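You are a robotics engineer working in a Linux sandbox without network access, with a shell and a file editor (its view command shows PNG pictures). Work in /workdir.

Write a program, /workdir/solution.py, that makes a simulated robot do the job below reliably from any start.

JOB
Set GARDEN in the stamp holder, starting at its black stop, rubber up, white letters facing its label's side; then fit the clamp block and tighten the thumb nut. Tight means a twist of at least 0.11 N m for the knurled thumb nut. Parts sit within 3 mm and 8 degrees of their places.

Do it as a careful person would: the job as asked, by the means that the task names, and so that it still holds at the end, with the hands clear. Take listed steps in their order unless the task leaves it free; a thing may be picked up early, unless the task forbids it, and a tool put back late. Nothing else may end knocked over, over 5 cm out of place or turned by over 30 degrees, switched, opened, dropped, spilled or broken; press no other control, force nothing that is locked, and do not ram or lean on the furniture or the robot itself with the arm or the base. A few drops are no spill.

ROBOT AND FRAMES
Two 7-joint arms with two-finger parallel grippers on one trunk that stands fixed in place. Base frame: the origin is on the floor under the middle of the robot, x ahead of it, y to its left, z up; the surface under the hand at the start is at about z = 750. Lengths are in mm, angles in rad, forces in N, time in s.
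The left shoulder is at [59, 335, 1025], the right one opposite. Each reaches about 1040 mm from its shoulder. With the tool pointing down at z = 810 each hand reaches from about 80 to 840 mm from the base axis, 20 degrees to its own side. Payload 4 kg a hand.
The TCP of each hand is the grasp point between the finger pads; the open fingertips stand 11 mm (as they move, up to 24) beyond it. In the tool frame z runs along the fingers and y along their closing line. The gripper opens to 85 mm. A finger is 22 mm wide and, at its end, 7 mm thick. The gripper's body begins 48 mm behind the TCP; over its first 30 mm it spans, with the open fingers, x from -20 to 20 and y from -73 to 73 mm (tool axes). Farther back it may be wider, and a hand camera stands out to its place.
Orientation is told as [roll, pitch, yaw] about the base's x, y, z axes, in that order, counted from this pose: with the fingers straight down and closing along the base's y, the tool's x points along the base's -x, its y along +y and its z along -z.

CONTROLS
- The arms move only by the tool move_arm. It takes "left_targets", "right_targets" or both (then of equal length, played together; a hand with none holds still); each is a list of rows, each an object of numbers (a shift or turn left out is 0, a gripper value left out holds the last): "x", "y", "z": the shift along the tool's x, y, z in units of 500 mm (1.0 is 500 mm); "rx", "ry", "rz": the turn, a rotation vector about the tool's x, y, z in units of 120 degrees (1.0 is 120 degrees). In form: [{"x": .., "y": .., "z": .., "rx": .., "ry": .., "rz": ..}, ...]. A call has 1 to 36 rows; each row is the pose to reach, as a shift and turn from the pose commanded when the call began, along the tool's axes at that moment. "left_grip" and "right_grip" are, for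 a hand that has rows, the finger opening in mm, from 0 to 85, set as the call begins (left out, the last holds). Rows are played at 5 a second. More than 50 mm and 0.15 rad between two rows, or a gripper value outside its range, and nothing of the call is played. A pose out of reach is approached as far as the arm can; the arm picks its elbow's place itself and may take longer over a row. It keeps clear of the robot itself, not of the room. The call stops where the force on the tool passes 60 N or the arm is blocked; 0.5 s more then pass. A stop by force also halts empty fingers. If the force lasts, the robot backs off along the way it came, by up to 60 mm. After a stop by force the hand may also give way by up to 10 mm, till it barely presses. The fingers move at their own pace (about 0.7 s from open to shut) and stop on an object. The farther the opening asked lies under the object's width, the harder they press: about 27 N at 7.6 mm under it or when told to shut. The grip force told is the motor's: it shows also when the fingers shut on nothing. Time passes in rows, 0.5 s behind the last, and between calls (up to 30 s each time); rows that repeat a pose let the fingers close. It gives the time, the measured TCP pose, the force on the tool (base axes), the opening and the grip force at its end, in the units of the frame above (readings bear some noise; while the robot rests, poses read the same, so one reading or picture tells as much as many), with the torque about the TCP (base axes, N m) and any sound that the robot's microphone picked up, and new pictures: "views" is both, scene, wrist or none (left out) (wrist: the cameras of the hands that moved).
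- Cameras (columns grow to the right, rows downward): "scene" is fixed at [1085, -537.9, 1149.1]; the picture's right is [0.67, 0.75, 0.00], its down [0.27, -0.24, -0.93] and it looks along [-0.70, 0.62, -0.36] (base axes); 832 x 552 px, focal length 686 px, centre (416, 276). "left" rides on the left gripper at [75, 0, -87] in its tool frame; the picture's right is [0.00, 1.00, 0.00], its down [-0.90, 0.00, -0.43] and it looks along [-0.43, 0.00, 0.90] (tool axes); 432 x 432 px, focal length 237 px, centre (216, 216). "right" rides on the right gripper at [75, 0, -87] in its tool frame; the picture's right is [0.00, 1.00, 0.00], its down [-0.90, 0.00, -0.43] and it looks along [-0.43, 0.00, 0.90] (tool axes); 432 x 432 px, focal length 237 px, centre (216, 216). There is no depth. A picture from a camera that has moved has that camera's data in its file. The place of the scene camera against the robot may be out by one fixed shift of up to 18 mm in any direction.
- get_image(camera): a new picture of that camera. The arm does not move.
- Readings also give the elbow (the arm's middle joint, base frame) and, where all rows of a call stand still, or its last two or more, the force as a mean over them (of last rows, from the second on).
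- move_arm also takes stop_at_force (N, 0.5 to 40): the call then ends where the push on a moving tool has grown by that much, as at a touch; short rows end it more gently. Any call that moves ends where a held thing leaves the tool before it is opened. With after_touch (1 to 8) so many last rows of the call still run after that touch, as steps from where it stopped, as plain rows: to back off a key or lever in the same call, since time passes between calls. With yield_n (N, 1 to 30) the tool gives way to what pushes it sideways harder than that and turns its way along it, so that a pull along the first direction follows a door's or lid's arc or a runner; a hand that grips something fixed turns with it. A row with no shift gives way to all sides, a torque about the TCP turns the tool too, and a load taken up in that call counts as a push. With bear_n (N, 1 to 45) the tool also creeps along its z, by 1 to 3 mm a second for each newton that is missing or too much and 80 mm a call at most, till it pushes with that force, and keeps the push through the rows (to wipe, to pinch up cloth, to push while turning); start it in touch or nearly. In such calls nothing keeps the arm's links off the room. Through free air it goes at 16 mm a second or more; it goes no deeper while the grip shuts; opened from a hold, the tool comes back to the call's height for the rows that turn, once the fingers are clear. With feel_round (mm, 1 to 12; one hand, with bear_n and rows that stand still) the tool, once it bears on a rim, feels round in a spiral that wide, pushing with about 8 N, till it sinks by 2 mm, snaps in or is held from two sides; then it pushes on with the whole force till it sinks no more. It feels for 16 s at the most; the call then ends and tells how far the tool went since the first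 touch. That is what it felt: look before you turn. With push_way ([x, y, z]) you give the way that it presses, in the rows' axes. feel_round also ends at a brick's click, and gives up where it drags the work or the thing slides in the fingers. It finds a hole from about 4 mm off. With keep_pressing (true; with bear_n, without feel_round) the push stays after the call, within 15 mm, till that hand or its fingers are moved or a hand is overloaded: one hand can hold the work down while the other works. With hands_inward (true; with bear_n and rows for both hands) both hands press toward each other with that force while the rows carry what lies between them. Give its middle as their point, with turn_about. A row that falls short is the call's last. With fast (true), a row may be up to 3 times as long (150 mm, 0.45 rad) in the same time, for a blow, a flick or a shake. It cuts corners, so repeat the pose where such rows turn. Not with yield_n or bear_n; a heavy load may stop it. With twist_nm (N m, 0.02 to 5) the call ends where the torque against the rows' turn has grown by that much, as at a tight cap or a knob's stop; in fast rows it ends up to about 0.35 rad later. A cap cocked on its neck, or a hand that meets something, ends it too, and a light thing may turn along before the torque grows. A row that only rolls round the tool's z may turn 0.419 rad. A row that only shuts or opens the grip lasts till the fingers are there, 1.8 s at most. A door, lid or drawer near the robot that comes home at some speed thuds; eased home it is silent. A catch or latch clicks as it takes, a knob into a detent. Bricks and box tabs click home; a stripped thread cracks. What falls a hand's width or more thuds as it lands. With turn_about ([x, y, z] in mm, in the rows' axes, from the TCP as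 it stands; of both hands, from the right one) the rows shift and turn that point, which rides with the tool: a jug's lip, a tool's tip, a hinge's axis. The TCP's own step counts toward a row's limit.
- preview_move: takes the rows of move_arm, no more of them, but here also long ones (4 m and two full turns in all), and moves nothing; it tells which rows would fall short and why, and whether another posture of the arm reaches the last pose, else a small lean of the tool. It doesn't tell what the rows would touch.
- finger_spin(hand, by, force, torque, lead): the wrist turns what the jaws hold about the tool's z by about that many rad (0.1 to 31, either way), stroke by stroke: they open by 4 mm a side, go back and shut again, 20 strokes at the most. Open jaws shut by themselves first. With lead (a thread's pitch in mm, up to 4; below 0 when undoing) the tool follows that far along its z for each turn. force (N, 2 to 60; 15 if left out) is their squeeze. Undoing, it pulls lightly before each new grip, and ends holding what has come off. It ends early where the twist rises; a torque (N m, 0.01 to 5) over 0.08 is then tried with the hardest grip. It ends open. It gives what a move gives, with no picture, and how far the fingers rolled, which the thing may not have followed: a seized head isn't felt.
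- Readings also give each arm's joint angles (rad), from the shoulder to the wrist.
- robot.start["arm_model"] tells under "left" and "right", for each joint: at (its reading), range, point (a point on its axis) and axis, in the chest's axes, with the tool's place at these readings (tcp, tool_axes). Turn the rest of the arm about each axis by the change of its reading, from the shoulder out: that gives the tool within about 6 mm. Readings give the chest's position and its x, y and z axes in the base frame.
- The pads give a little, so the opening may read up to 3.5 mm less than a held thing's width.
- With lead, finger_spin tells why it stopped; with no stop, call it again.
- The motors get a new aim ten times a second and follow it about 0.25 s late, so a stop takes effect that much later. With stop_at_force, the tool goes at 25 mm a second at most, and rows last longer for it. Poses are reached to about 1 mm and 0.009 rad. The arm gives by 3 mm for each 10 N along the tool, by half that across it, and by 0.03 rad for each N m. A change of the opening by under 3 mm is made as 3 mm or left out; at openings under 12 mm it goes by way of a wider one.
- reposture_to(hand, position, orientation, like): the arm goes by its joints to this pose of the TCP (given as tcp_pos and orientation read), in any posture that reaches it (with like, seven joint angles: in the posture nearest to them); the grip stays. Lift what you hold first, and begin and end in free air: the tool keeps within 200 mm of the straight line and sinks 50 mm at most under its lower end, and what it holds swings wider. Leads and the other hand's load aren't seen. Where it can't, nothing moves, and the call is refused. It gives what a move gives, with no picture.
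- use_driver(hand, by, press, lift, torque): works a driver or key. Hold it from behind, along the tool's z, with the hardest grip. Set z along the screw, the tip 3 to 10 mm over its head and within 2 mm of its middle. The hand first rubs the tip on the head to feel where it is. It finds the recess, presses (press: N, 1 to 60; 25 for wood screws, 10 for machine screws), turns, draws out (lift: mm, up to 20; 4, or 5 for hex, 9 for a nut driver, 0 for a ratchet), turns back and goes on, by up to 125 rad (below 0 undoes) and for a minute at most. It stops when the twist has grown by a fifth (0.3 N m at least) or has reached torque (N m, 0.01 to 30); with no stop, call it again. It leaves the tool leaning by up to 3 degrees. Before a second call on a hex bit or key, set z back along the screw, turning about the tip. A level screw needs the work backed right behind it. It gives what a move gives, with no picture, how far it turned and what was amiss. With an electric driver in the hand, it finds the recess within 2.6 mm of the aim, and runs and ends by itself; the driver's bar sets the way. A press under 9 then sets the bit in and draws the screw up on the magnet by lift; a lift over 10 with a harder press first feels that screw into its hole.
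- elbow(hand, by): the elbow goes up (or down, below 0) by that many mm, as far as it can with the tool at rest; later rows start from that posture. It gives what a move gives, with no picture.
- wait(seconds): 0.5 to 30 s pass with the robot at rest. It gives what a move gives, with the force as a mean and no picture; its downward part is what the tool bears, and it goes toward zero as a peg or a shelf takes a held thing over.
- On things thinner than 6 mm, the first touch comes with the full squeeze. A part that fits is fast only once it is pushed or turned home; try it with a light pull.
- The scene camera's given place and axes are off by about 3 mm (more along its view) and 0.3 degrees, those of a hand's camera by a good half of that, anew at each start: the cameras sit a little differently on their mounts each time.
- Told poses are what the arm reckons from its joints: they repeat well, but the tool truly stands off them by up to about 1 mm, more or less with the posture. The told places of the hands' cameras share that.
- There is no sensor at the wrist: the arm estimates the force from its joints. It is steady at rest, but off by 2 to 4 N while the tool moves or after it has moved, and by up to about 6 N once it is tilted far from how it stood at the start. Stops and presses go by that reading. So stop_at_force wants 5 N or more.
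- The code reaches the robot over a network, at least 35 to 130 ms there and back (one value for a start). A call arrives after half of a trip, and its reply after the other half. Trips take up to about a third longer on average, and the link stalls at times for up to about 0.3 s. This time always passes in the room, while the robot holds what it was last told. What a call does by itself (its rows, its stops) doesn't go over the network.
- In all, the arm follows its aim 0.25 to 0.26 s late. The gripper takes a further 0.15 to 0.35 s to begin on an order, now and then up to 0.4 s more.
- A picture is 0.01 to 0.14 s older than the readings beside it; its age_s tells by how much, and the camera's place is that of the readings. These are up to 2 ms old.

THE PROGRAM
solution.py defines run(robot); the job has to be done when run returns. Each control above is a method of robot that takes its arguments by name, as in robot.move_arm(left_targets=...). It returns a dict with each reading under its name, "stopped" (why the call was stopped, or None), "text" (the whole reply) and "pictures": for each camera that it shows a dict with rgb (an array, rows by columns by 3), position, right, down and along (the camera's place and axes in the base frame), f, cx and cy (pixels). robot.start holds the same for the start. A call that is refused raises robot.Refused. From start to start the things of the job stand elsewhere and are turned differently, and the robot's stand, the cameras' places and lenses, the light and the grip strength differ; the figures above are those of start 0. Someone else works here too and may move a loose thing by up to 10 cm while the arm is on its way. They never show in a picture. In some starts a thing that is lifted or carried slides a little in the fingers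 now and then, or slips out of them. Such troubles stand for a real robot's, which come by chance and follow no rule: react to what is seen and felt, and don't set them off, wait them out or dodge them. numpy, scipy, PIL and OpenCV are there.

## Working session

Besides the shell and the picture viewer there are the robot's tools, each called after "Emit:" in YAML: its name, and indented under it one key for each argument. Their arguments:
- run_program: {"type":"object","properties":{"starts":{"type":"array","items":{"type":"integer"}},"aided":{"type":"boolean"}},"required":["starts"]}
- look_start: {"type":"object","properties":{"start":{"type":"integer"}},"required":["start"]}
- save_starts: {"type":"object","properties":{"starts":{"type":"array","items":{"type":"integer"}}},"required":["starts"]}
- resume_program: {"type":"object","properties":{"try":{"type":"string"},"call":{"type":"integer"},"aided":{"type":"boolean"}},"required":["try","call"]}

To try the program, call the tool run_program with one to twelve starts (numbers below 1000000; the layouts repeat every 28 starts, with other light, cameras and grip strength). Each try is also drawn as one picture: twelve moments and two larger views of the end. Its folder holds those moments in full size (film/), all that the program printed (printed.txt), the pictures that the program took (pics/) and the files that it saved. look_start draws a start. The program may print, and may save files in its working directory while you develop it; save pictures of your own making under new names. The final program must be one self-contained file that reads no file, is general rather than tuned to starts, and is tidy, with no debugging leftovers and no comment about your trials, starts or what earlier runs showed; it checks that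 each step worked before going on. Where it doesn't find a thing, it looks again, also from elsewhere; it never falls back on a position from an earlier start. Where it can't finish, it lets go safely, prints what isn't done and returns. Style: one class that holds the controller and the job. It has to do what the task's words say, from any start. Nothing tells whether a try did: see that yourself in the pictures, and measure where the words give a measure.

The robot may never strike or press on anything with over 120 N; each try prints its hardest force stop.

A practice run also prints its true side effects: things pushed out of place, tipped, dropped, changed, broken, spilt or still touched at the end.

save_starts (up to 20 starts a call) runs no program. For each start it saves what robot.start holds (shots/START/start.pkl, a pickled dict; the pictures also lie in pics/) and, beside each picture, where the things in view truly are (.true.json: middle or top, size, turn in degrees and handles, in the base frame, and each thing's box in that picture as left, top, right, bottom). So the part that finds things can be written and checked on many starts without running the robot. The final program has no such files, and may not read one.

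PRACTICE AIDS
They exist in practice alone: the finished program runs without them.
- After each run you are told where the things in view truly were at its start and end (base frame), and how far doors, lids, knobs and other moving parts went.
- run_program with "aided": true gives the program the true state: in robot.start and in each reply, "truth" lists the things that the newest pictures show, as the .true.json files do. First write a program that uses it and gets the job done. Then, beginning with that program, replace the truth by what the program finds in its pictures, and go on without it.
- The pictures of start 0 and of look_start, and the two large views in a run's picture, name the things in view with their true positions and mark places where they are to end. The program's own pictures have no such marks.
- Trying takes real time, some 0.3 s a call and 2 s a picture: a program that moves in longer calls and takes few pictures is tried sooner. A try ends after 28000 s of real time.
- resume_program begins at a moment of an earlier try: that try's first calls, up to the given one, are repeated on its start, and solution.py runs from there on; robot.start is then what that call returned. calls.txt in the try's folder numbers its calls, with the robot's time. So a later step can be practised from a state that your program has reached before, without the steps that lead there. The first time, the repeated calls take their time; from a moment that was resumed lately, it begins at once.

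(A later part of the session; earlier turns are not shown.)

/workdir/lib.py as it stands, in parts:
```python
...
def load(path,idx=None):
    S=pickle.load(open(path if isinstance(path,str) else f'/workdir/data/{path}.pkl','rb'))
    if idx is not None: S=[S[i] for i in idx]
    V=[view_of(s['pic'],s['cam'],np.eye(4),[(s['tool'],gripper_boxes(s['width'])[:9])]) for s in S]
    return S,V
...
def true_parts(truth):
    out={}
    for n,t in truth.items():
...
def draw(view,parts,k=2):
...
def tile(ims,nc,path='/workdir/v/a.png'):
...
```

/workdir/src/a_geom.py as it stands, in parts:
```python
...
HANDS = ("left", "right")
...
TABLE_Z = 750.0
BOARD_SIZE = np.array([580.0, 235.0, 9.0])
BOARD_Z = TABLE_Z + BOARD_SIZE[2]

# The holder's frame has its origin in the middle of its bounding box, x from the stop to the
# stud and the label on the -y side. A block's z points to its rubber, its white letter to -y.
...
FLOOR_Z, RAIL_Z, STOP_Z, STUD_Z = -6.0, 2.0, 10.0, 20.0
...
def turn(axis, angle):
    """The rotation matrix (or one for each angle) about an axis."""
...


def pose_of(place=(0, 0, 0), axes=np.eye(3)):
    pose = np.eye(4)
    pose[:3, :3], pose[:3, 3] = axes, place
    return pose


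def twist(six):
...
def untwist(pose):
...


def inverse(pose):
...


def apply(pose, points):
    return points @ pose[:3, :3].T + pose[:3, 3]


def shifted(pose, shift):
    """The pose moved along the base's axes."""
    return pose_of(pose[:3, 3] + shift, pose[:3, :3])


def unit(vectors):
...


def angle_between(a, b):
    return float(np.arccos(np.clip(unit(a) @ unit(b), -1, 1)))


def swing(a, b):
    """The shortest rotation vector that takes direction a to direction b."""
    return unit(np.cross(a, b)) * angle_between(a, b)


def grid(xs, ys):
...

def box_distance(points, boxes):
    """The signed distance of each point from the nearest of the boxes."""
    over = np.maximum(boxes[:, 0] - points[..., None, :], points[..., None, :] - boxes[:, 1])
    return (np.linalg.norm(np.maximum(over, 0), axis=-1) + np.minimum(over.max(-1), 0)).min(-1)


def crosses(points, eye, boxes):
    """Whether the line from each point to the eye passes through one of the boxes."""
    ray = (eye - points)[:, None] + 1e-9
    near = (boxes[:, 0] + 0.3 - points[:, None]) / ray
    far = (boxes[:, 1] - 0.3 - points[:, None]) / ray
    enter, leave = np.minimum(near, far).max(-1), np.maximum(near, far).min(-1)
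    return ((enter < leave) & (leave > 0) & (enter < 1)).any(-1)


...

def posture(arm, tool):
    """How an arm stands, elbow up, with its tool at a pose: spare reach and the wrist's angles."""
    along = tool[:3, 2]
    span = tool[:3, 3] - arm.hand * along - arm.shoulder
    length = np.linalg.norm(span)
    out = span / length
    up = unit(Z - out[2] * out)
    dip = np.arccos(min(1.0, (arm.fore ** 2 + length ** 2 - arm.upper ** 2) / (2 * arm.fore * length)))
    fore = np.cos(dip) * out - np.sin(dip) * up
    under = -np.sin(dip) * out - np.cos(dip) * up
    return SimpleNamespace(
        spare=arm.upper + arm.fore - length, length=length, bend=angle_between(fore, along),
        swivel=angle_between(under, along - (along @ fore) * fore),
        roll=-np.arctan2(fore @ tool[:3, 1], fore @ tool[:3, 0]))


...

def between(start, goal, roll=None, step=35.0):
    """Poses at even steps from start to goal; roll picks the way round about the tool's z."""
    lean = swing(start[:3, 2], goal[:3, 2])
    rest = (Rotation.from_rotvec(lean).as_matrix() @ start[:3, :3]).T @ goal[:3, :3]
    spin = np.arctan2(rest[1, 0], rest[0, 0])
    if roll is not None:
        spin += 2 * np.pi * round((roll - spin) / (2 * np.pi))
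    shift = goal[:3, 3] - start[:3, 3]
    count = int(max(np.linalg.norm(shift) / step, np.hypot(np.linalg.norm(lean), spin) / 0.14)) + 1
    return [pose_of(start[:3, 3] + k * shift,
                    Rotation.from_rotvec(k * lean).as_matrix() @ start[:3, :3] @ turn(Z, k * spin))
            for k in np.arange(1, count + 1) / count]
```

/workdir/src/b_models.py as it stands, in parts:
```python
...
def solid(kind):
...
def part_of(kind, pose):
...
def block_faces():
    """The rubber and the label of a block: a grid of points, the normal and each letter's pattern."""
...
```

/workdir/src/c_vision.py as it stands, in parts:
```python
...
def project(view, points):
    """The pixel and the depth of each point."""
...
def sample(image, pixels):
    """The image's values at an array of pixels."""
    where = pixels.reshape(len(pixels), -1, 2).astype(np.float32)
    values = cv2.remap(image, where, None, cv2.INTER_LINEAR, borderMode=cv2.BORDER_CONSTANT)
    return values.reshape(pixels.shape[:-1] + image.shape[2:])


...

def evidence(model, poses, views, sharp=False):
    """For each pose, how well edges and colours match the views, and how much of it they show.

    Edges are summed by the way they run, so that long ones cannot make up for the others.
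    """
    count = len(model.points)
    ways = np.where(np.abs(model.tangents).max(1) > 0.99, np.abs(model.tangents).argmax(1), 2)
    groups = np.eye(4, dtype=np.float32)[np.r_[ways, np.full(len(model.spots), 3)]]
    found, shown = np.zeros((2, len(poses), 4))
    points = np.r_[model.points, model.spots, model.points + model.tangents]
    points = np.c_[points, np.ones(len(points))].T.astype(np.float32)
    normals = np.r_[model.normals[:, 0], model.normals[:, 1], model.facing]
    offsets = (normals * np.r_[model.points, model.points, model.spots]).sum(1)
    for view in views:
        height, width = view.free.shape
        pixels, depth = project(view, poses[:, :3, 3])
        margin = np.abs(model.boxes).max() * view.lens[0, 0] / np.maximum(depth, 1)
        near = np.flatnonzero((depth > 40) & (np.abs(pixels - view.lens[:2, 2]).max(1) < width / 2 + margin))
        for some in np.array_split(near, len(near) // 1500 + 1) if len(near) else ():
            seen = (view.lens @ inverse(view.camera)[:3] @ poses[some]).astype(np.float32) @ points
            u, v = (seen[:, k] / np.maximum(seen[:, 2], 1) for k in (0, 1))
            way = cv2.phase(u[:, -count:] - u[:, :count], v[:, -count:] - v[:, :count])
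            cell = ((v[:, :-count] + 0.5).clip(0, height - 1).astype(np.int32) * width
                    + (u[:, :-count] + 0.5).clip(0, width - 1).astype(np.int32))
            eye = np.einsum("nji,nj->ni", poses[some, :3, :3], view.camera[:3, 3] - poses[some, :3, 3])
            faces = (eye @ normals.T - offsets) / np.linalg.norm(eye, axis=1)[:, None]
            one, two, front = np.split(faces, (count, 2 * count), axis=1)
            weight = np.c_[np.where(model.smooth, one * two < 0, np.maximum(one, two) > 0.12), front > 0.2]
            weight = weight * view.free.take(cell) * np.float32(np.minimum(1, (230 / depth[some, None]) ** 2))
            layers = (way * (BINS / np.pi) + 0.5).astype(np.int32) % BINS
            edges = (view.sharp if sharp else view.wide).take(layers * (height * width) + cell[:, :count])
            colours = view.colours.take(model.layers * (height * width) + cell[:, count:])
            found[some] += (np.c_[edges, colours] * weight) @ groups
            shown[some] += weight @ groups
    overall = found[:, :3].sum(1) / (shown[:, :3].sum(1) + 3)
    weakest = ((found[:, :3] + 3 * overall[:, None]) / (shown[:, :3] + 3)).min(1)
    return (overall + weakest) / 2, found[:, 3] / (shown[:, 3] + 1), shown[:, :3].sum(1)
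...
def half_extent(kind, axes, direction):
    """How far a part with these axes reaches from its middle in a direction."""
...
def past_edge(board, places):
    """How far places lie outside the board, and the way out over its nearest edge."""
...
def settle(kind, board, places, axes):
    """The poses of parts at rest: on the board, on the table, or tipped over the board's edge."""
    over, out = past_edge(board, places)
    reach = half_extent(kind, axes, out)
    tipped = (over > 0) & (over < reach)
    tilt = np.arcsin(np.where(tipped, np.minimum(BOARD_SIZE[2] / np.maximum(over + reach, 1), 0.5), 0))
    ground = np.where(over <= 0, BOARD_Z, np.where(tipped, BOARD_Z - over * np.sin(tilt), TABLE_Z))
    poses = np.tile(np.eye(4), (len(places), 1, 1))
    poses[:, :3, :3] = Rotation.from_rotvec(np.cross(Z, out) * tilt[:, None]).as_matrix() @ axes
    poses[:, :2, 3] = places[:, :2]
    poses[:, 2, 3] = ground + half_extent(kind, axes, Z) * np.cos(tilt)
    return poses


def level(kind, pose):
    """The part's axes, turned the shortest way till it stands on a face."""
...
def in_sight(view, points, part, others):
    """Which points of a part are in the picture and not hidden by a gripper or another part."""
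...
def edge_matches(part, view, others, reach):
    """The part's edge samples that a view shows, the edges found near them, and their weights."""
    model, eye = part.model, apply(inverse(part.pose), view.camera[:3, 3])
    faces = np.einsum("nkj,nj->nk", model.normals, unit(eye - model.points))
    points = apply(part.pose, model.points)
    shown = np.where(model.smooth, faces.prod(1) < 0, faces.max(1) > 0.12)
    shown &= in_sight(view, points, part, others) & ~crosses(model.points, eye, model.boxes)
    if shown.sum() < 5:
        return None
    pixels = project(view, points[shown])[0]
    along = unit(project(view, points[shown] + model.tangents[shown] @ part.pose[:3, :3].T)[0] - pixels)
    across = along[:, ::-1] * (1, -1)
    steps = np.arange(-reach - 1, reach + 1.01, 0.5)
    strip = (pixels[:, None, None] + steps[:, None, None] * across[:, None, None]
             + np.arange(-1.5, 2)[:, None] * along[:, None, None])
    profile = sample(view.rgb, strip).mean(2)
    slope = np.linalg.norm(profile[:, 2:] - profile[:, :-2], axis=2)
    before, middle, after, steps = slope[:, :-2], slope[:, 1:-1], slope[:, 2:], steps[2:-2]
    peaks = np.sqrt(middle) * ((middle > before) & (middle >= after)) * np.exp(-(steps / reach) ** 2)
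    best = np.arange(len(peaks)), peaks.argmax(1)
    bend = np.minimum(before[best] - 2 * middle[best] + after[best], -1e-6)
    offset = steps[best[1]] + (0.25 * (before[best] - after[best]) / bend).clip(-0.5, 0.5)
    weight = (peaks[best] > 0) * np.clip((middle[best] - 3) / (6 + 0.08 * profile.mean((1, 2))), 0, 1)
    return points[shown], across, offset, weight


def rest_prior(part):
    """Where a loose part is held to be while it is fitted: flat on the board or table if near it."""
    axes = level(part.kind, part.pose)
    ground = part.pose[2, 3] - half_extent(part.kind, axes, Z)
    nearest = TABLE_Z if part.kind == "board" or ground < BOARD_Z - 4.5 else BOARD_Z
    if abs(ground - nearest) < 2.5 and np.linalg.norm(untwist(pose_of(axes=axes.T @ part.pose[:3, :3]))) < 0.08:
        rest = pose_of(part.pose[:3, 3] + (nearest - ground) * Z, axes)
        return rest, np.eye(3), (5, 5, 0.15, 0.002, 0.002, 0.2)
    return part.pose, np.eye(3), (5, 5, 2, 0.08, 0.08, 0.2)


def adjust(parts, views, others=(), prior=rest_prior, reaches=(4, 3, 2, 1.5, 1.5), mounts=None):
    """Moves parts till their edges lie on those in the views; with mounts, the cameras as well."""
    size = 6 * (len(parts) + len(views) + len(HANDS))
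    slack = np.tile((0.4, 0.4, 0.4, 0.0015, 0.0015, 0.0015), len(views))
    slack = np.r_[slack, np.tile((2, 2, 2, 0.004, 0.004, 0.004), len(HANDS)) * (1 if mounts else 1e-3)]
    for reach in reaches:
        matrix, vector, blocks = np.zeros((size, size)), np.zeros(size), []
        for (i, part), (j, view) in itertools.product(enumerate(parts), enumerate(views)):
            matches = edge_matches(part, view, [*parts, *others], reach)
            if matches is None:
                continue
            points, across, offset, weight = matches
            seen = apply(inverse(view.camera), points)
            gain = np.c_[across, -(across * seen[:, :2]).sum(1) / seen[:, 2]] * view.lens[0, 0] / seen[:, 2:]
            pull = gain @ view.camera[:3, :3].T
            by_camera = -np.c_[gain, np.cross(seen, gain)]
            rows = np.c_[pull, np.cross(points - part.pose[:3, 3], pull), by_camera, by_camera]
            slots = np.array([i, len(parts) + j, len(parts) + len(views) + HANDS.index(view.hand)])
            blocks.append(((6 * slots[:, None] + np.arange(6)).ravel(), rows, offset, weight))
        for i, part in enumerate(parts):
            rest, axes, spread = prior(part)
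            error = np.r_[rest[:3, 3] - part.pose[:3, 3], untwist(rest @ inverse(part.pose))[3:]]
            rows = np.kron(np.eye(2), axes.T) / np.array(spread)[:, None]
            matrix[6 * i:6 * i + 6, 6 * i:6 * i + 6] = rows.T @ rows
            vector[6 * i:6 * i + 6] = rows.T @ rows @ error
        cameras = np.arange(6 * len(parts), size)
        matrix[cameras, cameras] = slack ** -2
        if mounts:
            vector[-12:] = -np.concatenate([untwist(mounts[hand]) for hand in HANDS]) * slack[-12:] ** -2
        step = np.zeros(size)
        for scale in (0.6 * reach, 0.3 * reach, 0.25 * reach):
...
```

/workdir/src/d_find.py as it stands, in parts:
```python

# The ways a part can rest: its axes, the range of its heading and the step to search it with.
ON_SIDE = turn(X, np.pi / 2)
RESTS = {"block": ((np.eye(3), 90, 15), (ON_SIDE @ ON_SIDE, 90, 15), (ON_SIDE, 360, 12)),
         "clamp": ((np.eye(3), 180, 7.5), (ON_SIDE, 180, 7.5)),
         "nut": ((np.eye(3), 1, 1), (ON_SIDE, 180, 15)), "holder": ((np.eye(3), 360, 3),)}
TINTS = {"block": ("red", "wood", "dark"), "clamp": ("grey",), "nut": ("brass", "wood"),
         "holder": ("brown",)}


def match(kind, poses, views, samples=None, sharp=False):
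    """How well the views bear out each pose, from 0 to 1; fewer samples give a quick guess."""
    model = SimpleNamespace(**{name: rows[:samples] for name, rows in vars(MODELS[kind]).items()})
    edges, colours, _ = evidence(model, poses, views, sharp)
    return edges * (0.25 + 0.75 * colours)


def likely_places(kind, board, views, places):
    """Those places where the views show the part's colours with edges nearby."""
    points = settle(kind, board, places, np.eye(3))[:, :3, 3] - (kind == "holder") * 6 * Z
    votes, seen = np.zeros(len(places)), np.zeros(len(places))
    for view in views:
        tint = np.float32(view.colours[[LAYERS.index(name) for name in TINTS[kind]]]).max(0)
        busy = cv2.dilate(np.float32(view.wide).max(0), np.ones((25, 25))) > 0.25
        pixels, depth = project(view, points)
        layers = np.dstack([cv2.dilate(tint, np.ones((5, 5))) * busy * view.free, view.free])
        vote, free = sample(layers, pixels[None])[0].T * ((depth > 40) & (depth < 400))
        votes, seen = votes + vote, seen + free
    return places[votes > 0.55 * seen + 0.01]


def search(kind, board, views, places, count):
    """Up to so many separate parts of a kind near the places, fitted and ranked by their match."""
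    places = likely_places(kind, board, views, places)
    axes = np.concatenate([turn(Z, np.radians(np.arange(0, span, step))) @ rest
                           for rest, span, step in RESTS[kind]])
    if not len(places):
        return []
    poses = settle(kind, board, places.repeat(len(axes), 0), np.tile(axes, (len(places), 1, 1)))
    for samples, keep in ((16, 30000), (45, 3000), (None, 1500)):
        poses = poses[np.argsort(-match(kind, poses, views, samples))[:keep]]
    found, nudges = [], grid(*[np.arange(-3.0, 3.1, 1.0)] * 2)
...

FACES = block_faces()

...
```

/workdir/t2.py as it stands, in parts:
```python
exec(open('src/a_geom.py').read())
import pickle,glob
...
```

```bash
cd /workdir && python - <<'E'
p='src/a_geom.py';s=open(p).read()
i=s.index('def angle_between');j=s.index('def swing')
s=s[:i]+'''def dot(a, b):
    return (a * b).sum(-1)


def angle_between(a, b):
    return np.arccos(np.clip(dot(unit(a), unit(b)), -1, 1))


'''+s[j:]
s=s.replace('''def pose_of(place=(0, 0, 0), axes=np.eye(3)):
    pose = np.eye(4)
    pose[:3, :3], pose[:3, 3] = axes, place
    return pose
''','''def pose_of(place=(0, 0, 0), axes=np.eye(3)):
    """The pose (or an array of them) with a place and axes."""
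    pose = np.zeros(np.broadcast_shapes(np.shape(place)[:-1], np.shape(axes)[:-2]) + (4, 4))
    pose[..., :3, :3], pose[..., :3, 3], pose[..., 3, 3] = axes, place, 1
    return pose
''')
s=s.replace('''def apply(pose, points):
    return points @ pose[:3, :3].T + pose[:3, 3]
''','''def apply(pose, points):
    """The points as a pose (or each of an array of poses) carries them."""
    place = pose[:3, 3] if pose.ndim == 2 else pose[..., None, :3, 3]
    return points @ np.swapaxes(pose[..., :3, :3], -1, -2) + place
''').replace('return pose_of(pose[:3, 3] + shift, pose[:3, :3])','return pose_of(pose[..., :3, 3] + shift, pose[..., :3, :3])')
i=s.index('def box_distance');j=s.index('def crosses')
s=s[:i]+'''def skin(boxes, spacing):
    """Points on the surfaces of boxes, no farther apart than the spacing."""
    points = []
    for low, high in boxes:
        lines = [np.linspace(a, b, int(np.ceil((b - a) / spacing)) + 1) for a, b in zip(low, high)]
        block = np.stack(np.meshgrid(*lines), -1).reshape(-1, 3)
        points.append(block[((block == low) | (block == high)).any(1)])
    return np.concatenate(points)


'''+s[j:]
i=s.index('def posture');j=s.index('def between')
s=s[:i]+'''def posture(arm, tools):
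    """How an arm stands, elbow up, with its tool at some poses."""
    along = tools[..., :3, 2]
    wrist = tools[..., :3, 3] - arm.hand * along
    length = np.linalg.norm(wrist - arm.shoulder, axis=-1)
    out = unit(wrist - arm.shoulder)
    up = unit(Z - out[..., 2:] * out)
    dip = np.arccos(np.clip((arm.fore ** 2 + length ** 2 - arm.upper ** 2) / (2 * arm.fore * length), -1, 1))
    fore = np.cos(dip)[..., None] * out - np.sin(dip)[..., None] * up
    under = -np.sin(dip)[..., None] * out - np.cos(dip)[..., None] * up
    return SimpleNamespace(
        wrist=wrist, elbow=wrist - arm.fore * fore, length=length, spare=arm.upper + arm.fore - length,
        bend=angle_between(fore, along), swivel=angle_between(under, along - dot(along, fore)[..., None] * fore),
        roll=-np.arctan2(dot(fore, tools[..., :3, 1]), dot(fore, tools[..., :3, 0])))


def strain(arm, tools):
    """Zero for poses that suit the arm, more near its limits and infinite beyond them."""
    at = posture(arm, tools)
    cost = np.maximum([1 - at.spare / 60, np.abs(at.roll) - 2.0, 0.8 - at.bend, at.swivel - 1.3], 0).sum(0)
    within = ((at.spare > 16) & (at.length > 300) & (at.bend > 0.45) & (at.bend < 1.85) & (at.swivel < 1.9)
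              & (np.abs(at.roll) < 2.55))
    return np.where(within, cost, np.inf)


def raised(tools, points, way=Z):
    """Tool poses, moved along a way as far as it takes to have some points at the safe height."""
    lack = np.maximum(SAFE_Z - apply(tools, points)[..., 2].min(-1), 0)
    return shifted(tools, way * (lack / np.maximum(way[..., 2], 0.2))[..., None])


'''+s[j:]
s=s.replace('''BOARD_Z = TABLE_Z + BOARD_SIZE[2]
''','''BOARD_Z = TABLE_Z + BOARD_SIZE[2]
SAFE_Z = BOARD_Z + 58.0
''')
open(p,'w').write(s)

p='src/c_vision.py';s=open(p).read()
s=s.replace('def evidence(model, poses, views, sharp=False):','def evidence(model, poses, views, sharp=False, masks=None):')
s=s.replace('''    for view in views:
        height, width = view.free.shape
''','''    for view, mask in zip(views, masks or itertools.repeat(True)):
        height, width = view.free.shape
''').replace('weight = weight * view.free.take(cell) *','weight = (weight & mask) * view.free.take(cell) *')
s=s.replace('''    poses = np.tile(np.eye(4), (len(places), 1, 1))
    poses[:, :3, :3] = Rotation.from_rotvec(np.cross(Z, out) * tilt[:, None]).as_matrix() @ axes
    poses[:, :2, 3] = places[:, :2]
    poses[:, 2, 3] = ground + half_extent(kind, axes, Z) * np.cos(tilt)
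    return poses
''','''    lean = Rotation.from_rotvec(np.cross(Z, out) * tilt[:, None]).as_matrix()
    return pose_of(np.c_[places, ground] + lean[:, :, 2] * half_extent(kind, axes, Z)[..., None], lean @ axes)
''')
i=s.index('def rest_prior');j=s.index('    size = 6 * (len(parts)')
s=s[:i]+'''def prior_of(part, play, axes=np.eye(3)):
    """A part's present pose as a belief: play is in mm along the axes and round them at its rim."""
    return part.pose, axes, np.array(play) / np.repeat([1, np.linalg.norm(solid(part.kind)[1])], 3)


def adjust(parts, priors, views, others=(), reaches=(2.5, 1.5, 1.5), mounts=None):
    """Moves parts till their edges lie on those in the views; with mounts, the cameras as well."""
'''+s[j:]
s=s.replace('''        for i, part in enumerate(parts):
            rest, axes, spread = prior(part)
''','''        for i, (part, (rest, axes, spread)) in enumerate(zip(parts, priors)):
''').replace('np.array(spread)[:, None]','spread[:, None]')
open(p,'w').write(s)

p='src/d_find.py';s=open(p).read()
i=s.index('FACES = block_faces()')
s='''

# The ways a part can rest: its axes, the range of its heading and the step to search it with.
ON_SIDE = turn(X, np.pi / 2)
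RESTS = {"block": ((np.eye(3), 90, 15), (ON_SIDE @ ON_SIDE, 90, 15), (ON_SIDE, 360, 12)),
         "clamp": ((np.eye(3), 180, 7.5), (ON_SIDE, 180, 7.5)),
         "nut": ((np.eye(3), 1, 1), (ON_SIDE, 180, 15)), "holder": ((np.eye(3), 360, 3),)}
TINTS = {"block": ("red", "wood", "dark"), "clamp": ("grey",), "nut": ("brass", "wood"),
         "holder": ("brown",)}
# How freely a fit may move a part: one just found, one at rest and one in the holder's channel.
LOOSE = (3, 3, 2.5, 2.5, 2.5, 3)
RESTING = (3, 3, 0.2, 0.08, 0.08, 3)
IN_CHANNEL = (3, 0.4, 0.2, 0.1, 0.1, 0.3)


def match(kind, poses, views, samples=None, **how):
    """How well the views bear out each pose, from 0 to 1; fewer samples give a quick guess."""
    model = SimpleNamespace(**{name: rows[:samples] for name, rows in vars(MODELS[kind]).items()})
    edges, colours, _ = evidence(model, poses, views, **how)
    return edges * (0.25 + 0.75 * colours)


def sight_masks(part, views, others):
    """For each view, which of a part's samples are hidden neither by itself nor by anything else."""
    points = np.r_[part.model.points, part.model.spots]
    return [in_sight(view, apply(part.pose, points), part, others)
            & ~crosses(points, apply(inverse(part.pose), view.camera[:3, 3]), part.model.boxes)
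            for view in views]


def rate(part, views, others):
    """Notes how well the views bear a part out, and how many of its edge samples they show."""
    masks = sight_masks(part, views, others)
    part.match = match(part.kind, part.pose[None], views, sharp=True, masks=masks)[0]
    part.shown = evidence(part.model, part.pose[None], views, masks=masks)[2][0]


def fit(part, views, others, play, axes=np.eye(3), starts=None):
    """Fits a part within some play: by random trials that close in, then by its edges."""
    prior = rest, _, spread = prior_of(part, play, axes)
    masks = sight_masks(part, views, others) if starts is None else None
    poses = rest[None] if starts is None else starts
    noise = np.random.default_rng(0).normal(size=(4, 400, 6)) * spread * (np.array(play) > 0.5)
    for steps, scale, sharp in zip(noise, (1, 0.6, 0.35, 0.2), (False, False, True, True)):
        steps[:len(poses)] = 0
        poses = poses[np.arange(len(steps)) % len(poses)]
        poses = pose_of(poses[:, :3, 3] + scale * steps[:, :3] @ axes.T,
                        Rotation.from_rotvec(scale * steps[:, 3:] @ axes.T).as_matrix() @ poses[:, :3, :3])
        away = np.linalg.norm(poses[:, :3, 3] - rest[:3, 3], axis=1)
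        poses = poses[np.argsort(0.003 * away - match(part.kind, poses, views, sharp=sharp, masks=masks))[:10]]
    part.pose = poses[0]
    adjust([part], [prior if starts is None else prior_of(part, play)], views, others)
    rate(part, views, others)


def lay_flat(part):
    """Puts a part squarely on the board or the table, if that is where it all but is."""
    axes = level(part.kind, part.pose)
    ground = part.pose[2, 3] - half_extent(part.kind, axes, Z)
    surface = BOARD_Z if ground > BOARD_Z - 4.5 else TABLE_Z
    lean = angle_between(axes[2], part.pose[2, :3])
    if abs(ground - surface) < 2.5 and lean < 1.8 / np.linalg.norm(solid(part.kind)[1, 1:]):
        part.pose = pose_of(part.pose[:3, 3] + (surface - ground) * Z, axes)


def likely_places(kind, board, views, places):
    """Those places where the views show the part's colours with edges nearby."""
    points = settle(kind, board, places, np.eye(3))[:, :3, 3] - (kind == "holder") * 6 * Z
    votes, seen = np.zeros(len(places)), np.zeros(len(places))
    for view in views:
        tint = np.float32(view.colours[[LAYERS.index(name) for name in TINTS[kind]]]).max(0)
        busy = cv2.dilate(np.float32(view.wide).max(0), np.ones((25, 25))) > 0.25
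        pixels, depth = project(view, points)
        layers = np.dstack([cv2.dilate(tint, np.ones((5, 5))) * busy * view.free, view.free])
        vote, free = sample(layers, pixels).T * ((depth > 40) & (depth < 400))
        votes, seen = votes + vote, seen + free
    return places[votes > 0.55 * seen + 0.01]


def within(part, places, margin):
    """Which places lie over a part, or within a margin of it."""
    points = np.concatenate([places[..., :2], np.full(places.shape[:-1] + (1,), part.pose[2, 3])], -1)
    local = (points - part.pose[:3, 3]) @ level(part.kind, part.pose)
    return (np.abs(local) < solid(part.kind)[1] + margin).all(-1)


def search(kind, board, views, places, others, count):
    """Up to so many separate parts of a kind near the places, fitted and ranked by their match."""
    holders = [other for other in others if other.kind == "holder"]
    on_holder = places[within(holders[0], places, 0)] if holders else places[:0]
    places = likely_places(kind, board, views, places)
    axes = np.concatenate([turn(Z, np.radians(np.arange(0, span, step))) @ rest
                           for rest, span, step in RESTS[kind]])
    if not len(places):
        return []
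    poses = [settle(kind, board, places.repeat(len(axes), 0), np.tile(axes, (len(places), 1, 1)))]
    for holder, floor in itertools.product(holders, (FLOOR_Z, RAIL_Z)):
        heights = holder.pose[2, 3] + floor + half_extent(kind, axes, Z)
        middles = np.c_[on_holder, np.zeros(len(on_holder))][:, None] + heights[:, None] * Z
        poses.append(pose_of(middles, axes).reshape(-1, 4, 4))
    poses = np.concatenate(poses)
    for other in others:
        poses = poses[~inside(other, poses[:, :3, 3], 3)]
    for samples, keep in ((16, 30000), (45, 3000), (None, 1500)):
        poses = poses[np.argsort(-match(kind, poses, views, samples))[:keep]]
    found = []
    while len(poses) and len(found) < count:
        here = np.linalg.norm(poses[:, :2, 3] - poses[0, :2, 3], axis=1) < 14
        part = part_of(kind, poses[0])
        fit(part, views, others, LOOSE, starts=poses[here][:10])
        lay_flat(part)
        fit(part, views, others, RESTING)
        found.append(part)
        poses = poses[~here]
    return sorted(found, key=lambda part: -part.match)


def inside(part, points, margin=0.0):
    """Which points lie in a part, or within a margin of it."""
    local = apply(inverse(part.pose), points)[..., None, :]
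    return ((local > part.model.boxes[:, 0] - margin) & (local < part.model.boxes[:, 1] + margin)).all(-1).any(-1)


def find_board(views, near=None):
    """The board's best pose on a grid: all over the table, or close round an earlier guess."""
    if near is None:
        places = grid(np.arange(400, 900, 14.0), np.arange(-400, 400, 14.0))
        axes = turn(Z, np.radians(np.arange(0, 180, 4)))
    else:
        places = near[:2, 3] + grid(*[np.arange(-42, 43, 3.0)] * 2)
        axes = turn(Z, np.radians(np.arange(-7, 7.1, 0.7))) @ near[:3, :3]
    poses = pose_of(np.insert(places, 2, (TABLE_Z + BOARD_Z) / 2, 1)[:, None], axes).reshape(-1, 4, 4)
    edges, colours, _ = evidence(MODELS["board"], poses, views)
    best = (colours + (0 if near is None else 0.3) * edges).argmax()
    board = part_of("board", poses[best])
    board.match = colours[best]
    return board


'''+s[i:]
open(p,'w').write(s)
p='src/c_vision.py';s=open(p).read()
s=s.replace('''    where = pixels.reshape(len(pixels), -1, 2).astype(np.float32)
    values = cv2.remap(image, where, None, cv2.INTER_LINEAR, borderMode=cv2.BORDER_CONSTANT)
    return values.reshape(pixels.shape[:-1] + image.shape[2:])
''','''    count = pixels.size // 2
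    where = np.resize(pixels.astype(np.float32), (count // 64 + 1, 64, 2))
    values = cv2.remap(image, where, None, cv2.INTER_LINEAR, borderMode=cv2.BORDER_CONSTANT)
    return values.reshape((-1,) + image.shape[2:])[:count].reshape(pixels.shape[:-1] + image.shape[2:])
''')
open(p,'w').write(s)
E
cat > t7.py <<'E'
from lib import *
for s in map(int,sys.argv[1:]):
    S,V=load(s,range(10));T=true_parts(S[9]['truth']);t00=time.time()
    M={h:np.eye(4) for h in HANDS}
    b=find_board(V,T['board'].pose);adjust([b],[prior_of(b,RESTING)],V,mounts=M,reaches=(5,4,3,2,1.5))
    print('==',s,end='')
    pl=apply(b.pose,np.c_[grid(np.arange(-400,400,3.5),np.arange(-230,230,3.5)),np.zeros(229*132)])[:,:2];P=[]
    for k,n,keep in(('holder',2,1),('block',13,9),('clamp',4,1),('nut',4,1)):
        t=time.time();F=search(k,b.pose,V,pl,P,n);o=[];P+=F[:keep]
        for p in F:
            q=min(T.values(),key=lambda q:np.linalg.norm((q.true-p.pose)[:3,3])+1e3*(q.kind=='board'));e=np.linalg.norm((q.true-p.pose)[:3,3]);p.q=q
            tl=np.degrees(angle_between(level(k,p.pose)[2],p.pose[2,:3]))
            o.append(f"{q.name if e<25 else '-'}{'' if e<2.5 or e>=25 else '!%d'%e}:{p.match:.2f}"+(f'/t{tl:.0f}({q.tilt})' if e<5 and(tl>1 or q.tilt%90) else ''))
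        print(' |',*(o[7:10]+[x for x in o[:7] if '/' in x or '!' in x] if k=='block' else o[:2]),end='')
        if k=='block': adjust(P+[b],[prior_of(p,RESTING) for p in P+[b]],V,mounts=M)
    print(f' {time.time()-t00:.0f}s')
    pickle.dump((M,b.pose,[(p.kind,p.pose,p.q.name) for p in P]),open(f'data/found{s}.pk','wb'))
E
export OMP_NUM_THREADS=1; (python t7.py 1 6 7 8 13 15 19 > /tmp/o1 &  python t7.py 14 16 17 21 23 26 27 > /tmp/o2; wait); cat /tmp/o1 /tmp/o2
```

```text
== 1 | holder:0.53 holder!3:0.38 | R:0.58 D:0.57 -:0.33 | clamp:0.55/t14(15) -:0.42 | nut:0.60 -:0.38 15s
== 6 | holder:0.56 holder!10:0.26 | G:0.64 S:0.57 -:0.27 | clamp:0.50 -:0.37 | nut:0.58/t27(26) -:0.29 15s
== 7 | holder:0.56 holder:0.56 | R:0.52 G:0.48 N!11:0.38 N!2:0.54 | clamp:0.57 -:0.40 | nut:0.60 -:0.24 15s
== 8 | holder:0.61 holder:0.61 | N:0.50 S:0.50 -:0.24 | clamp:0.48 -:0.33 | -:0.44 nut:0.42 13s
== 13 | holder:0.67 -:0.22 | N:0.68 R:0.65 -:0.30 | clamp:0.50 -:0.42 | nut:0.60 -:0.38 15s
== 15 | holder:0.60 holder:0.59 | D:0.62 E:0.60 -:0.30 | clamp:0.51 -:0.46 | nut:0.63 -:0.29 17s
== 19 | holder:0.61 holder:0.61 | T:0.57 D:0.51 -:0.26 | clamp:0.53 -:0.38 | nut:0.59 -:0.25 14s
== 14 | holder:0.48 holder:0.47 | O:0.58 R:0.57 D!8:0.41 | clamp:0.61/t15(15) -:0.48 | nut:0.59 holder!18:0.40 14s
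== 16 | holder:0.58 holder!3:0.47/t4(0) | E:0.58 G:0.56 -:0.31 | clamp:0.51/t19(19) -:0.34 | nut:0.65 -:0.30 16s
== 17 | holder:0.61 holder:0.42 | T:0.60 S:0.58 -:0.27 | clamp:0.58/t18(17) -:0.35 | nut:0.56 -:0.30 14s
== 21 | holder!2:0.46 holder:0.45 | T:0.43 D!3:0.41/t8(0) O:0.36 D!3:0.54 E!4:0.49/t1(0) | clamp!2:0.42 -:0.33 | nut!3:0.52 -:0.36 14s
== 23 | holder:0.66 -:0.32 | G:0.65 S:0.60 -:0.37 | clamp:0.58 -:0.40 | nut:0.62 -:0.43 14s
== 26 | holder:0.66/t14(14) holder!3:0.45/t0(14) | E:0.58 A:0.54 -:0.25 | clamp:0.56 -:0.44 | nut:0.63 -:0.33 13s
== 27 | holder:0.60 holder:0.59 | A:0.56 E:0.55 -:0.39 | clamp:0.58/t13(13) -:0.38 | nut:0.61 -:0.38 14s
```

```bash
cd /workdir && cat > t10.py <<'E'
from lib import *
s=int(sys.argv[1]);S,V=load(s,range(10));M,b,ps=pickle.load(open(f'data/found{s}.pk','rb'))
for v in V: v.camera=v.camera@M[v.hand]
P=[part_of(k,p) for k,p,n in ps]+[part_of('board',b)]
print([(x['cam'][0],x['pic']['age_s']) for x in S],[untwist(m)*[1,1,1,1e3,1e3,1e3] for m in M.values()])
tile([draw(V[i],P,2)[:640] for i in map(int,sys.argv[2].split(','))],2)
E
python t10.py 21 1,3,4,5
```

```text
[('r', 0.019), ('r', 0.023), ('r', 0.045), ('r', 0.038), ('r', 0.019), ('r', 0.021), ('l', 0.02), ('l', 0.047), ('l', 0.025), ('l', 0.029)] [array([-0.37,  0.51,  0.85, -2.11,  8.9 ,  1.72]), array([-0.73, -0.16,  2.01,  6.32,  1.12, -1.75])]
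```

View /workdir/v/a.png

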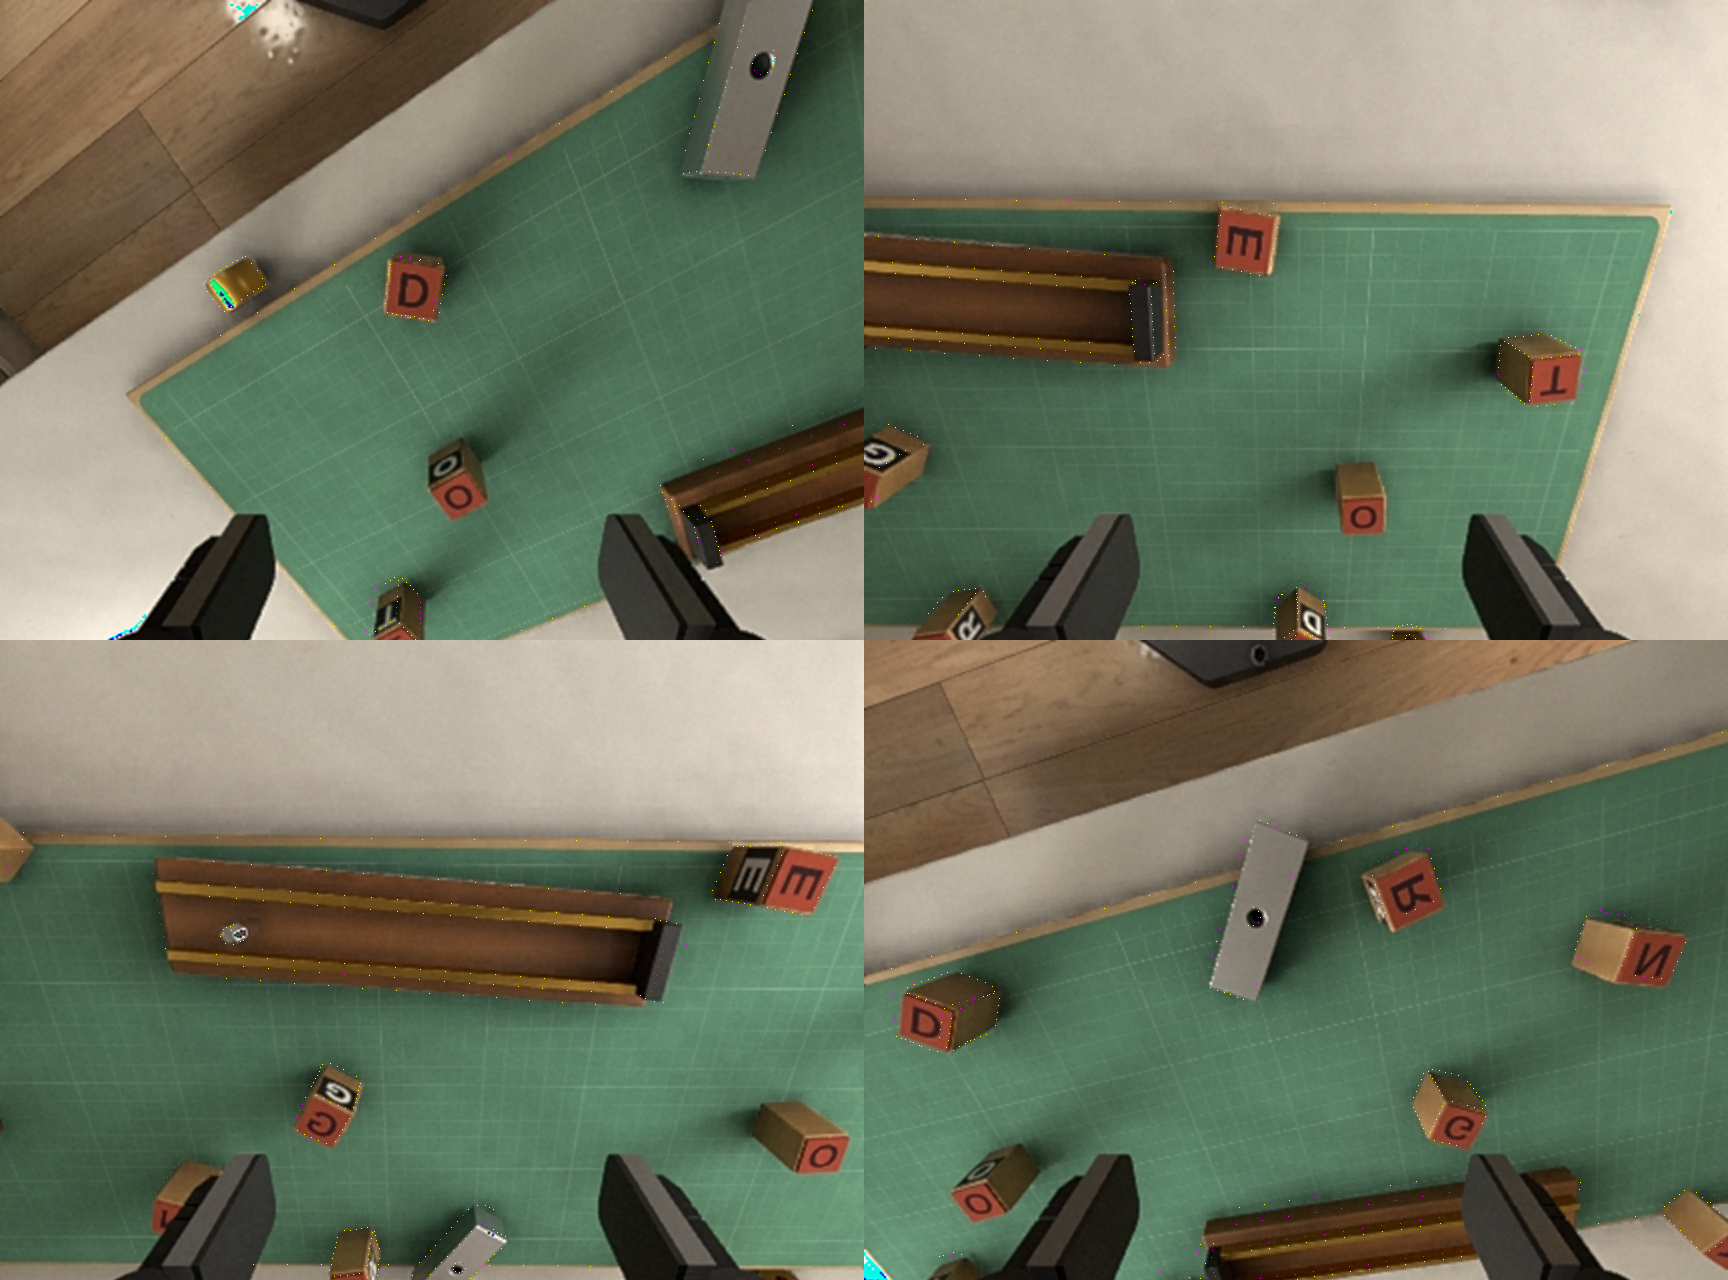

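```bash
cd /workdir && python - <<'E'
p='src/c_vision.py';s=open(p).read()
s=s.replace('''    slope = np.linalg.norm(profile[:, 2:] - profile[:, :-2], axis=2)
''','''    change = profile[:, 2:] - profile[:, :-2]
    slope = np.abs(change @ (1, -1, 0)) if part.kind == "board" else np.linalg.norm(change, axis=2)
''').replace('(2, 2, 2, 0.004, 0.004, 0.004)','(2, 2, 2, 0.005, 0.005, 0.005)')
open(p,'w').write(s)
s=open('t7.py').read()
s=s.replace("reaches=(5,4,3,2,1.5)","reaches=(8,6,4,3,2,1.5)").replace("V,mounts=M)\n","V,mounts=M,reaches=(4,3,2,1.5))\n")
s=s.replace("        print(' |'","            if k in('clamp','nut'):\n                ev=evidence(p.model,p.pose[None],V,sharp=True,masks=sight_masks(p,V,P));o[-1]+=f'(e{ev[0][0]:.2f} c{ev[1][0]:.2f} n{ev[2][0]:.0f} o{past_edge(b.pose,p.pose[:3,3])[0]:.0f} z{p.pose[2,3]:.0f})'\n        if k!='holder': print(' |'")
open('t7.py','w').write(s)
E
export OMP_NUM_THREADS=1; (python t7.py 1 6 7 8 13 15 19 > /tmp/o1 &  python t7.py 14 16 17 21 23 26 27 > /tmp/o2; wait); cat /tmp/o1 /tmp/o2
```

```text
== 1 | G:0.62 D:0.61 -:0.46 | clamp:0.57/t14(15)(e0.60 c0.93 n263 o5 z767) -:0.43(e0.47 c0.89 n34 o89 z756) | nut:0.59(e0.76 c0.71 n153 o-48 z765) -:0.34(e0.53 c0.54 n78 o64 z756) 18s
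== 6 | D:0.64 R:0.61 -:0.23 | clamp:0.50(e0.61 c0.74 n253 o-20 z768) -:0.39(e0.45 c0.83 n48 o108 z768) | nut:0.57/t27(26)(e0.67 c0.79 n127 o11 z761) -:0.27(e0.47 c0.42 n110 o-46 z797) 17s
== 7 | R:0.49 G:0.43 N!14:0.38 N!2:0.55 | clamp:0.57(e0.64 c0.84 n217 o-9 z767) -:0.44(e0.48 c0.88 n55 o55 z763) | nut:0.59(e0.69 c0.81 n146 o-16 z765) -:0.29(e0.36 c0.75 n98 o-75 z790) 15s
== 8 | N:0.57 D:0.57 -:0.24 | clamp:0.48(e0.49 c0.97 n162 o28 z760) -:0.36(e0.40 c0.86 n58 o115 z766) | -:0.42(e0.50 c0.79 n50 o13 z792) nut:0.40(e0.48 c0.77 n132 o18 z761) 15s
== 13 | N:0.67 R:0.65 -:0.36 | clamp:0.50(e0.65 c0.70 n284 o-49 z767) -:0.43(e0.46 c0.93 n72 o56 z754) | nut:0.61(e0.76 c0.74 n131 o-12 z765) -:0.40(e0.53 c0.67 n11 o69 z761) 16s
== 15 | D:0.61 E:0.59 -:0.36 | clamp:0.51(e0.62 c0.75 n283 o-91 z767) -:0.44(e0.48 c0.90 n47 o97 z767) | nut:0.63(e0.75 c0.78 n170 o-8 z765) -:0.27(e0.40 c0.57 n122 o-94 z793) 17s
== 19 | R:0.58 E:0.57 -:0.31 | clamp:0.54(e0.66 c0.76 n244 o-55 z768) -:0.38(e0.40 c0.94 n86 o53 z760) | nut:0.61(e0.71 c0.81 n208 o-11 z765) -:0.27(e0.37 c0.63 n97 o6 z790) 16s
== 14 | T:0.62 D:0.61 D!8:0.39 | clamp:0.60/t15(15)(e0.64 c0.91 n163 o11 z765) -:0.37(e0.43 c0.80 n66 o78 z759) | nut:0.57(e0.77 c0.65 n134 o-96 z765) holder!16:0.38(e0.42 c0.89 n56 o-48 z789) 17s
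== 16 | E:0.57 G:0.55 -:0.31 | clamp:0.51/t19(19)(e0.61 c0.79 n173 o8 z765) -:0.38(e0.40 c0.94 n40 o111 z763) | nut:0.61(e0.69 c0.84 n134 o-2 z765) -:0.30(e0.37 c0.76 n160 o-28 z786) 18s
== 17 | D:0.60 T:0.57 -:0.28 | clamp:0.58/t18(17)(e0.65 c0.86 n181 o8 z765) -:0.38(e0.42 c0.88 n34 o54 z760) | nut:0.58(e0.77 c0.68 n166 o-44 z765) -:0.19(e0.27 c0.62 n27 o46 z785) 13s
== 21 | S:0.58 A:0.58 -:0.26 | clamp:0.54(e0.69 c0.72 n185 o-18 z767) -:0.31(e0.32 c0.93 n82 o55 z762) | nut:0.59(e0.64 c0.91 n112 o12 z761) -:0.36(e0.39 c0.91 n56 o-44 z788) 14s
== 23 | T:0.66 A:0.66 -:0.36 | clamp:0.58(e0.69 c0.79 n158 o-19 z767) -:0.42(e0.51 c0.77 n65 o51 z765) | nut:0.62(e0.70 c0.85 n173 o-0 z765) -:0.41(e0.55 c0.66 n46 o56 z760) 16s
== 26 | N:0.64 A:0.62 -:0.28 | clamp:0.58(e0.69 c0.79 n242 o-57 z767) -:0.47(e0.50 c0.91 n101 o34 z787) | nut:0.64(e0.75 c0.81 n172 o-25 z765) -:0.35(e0.49 c0.62 n57 o1 z786) 14s
== 27 | T:0.64 E:0.58 -:0.38 | clamp:0.57/t13(13)(e0.60 c0.93 n162 o10 z765) -:0.35(e0.39 c0.86 n25 o115 z759) | nut:0.59(e0.74 c0.72 n164 o-33 z765) -:0.37(e0.46 c0.75 n34 o23 z797) 16s
```

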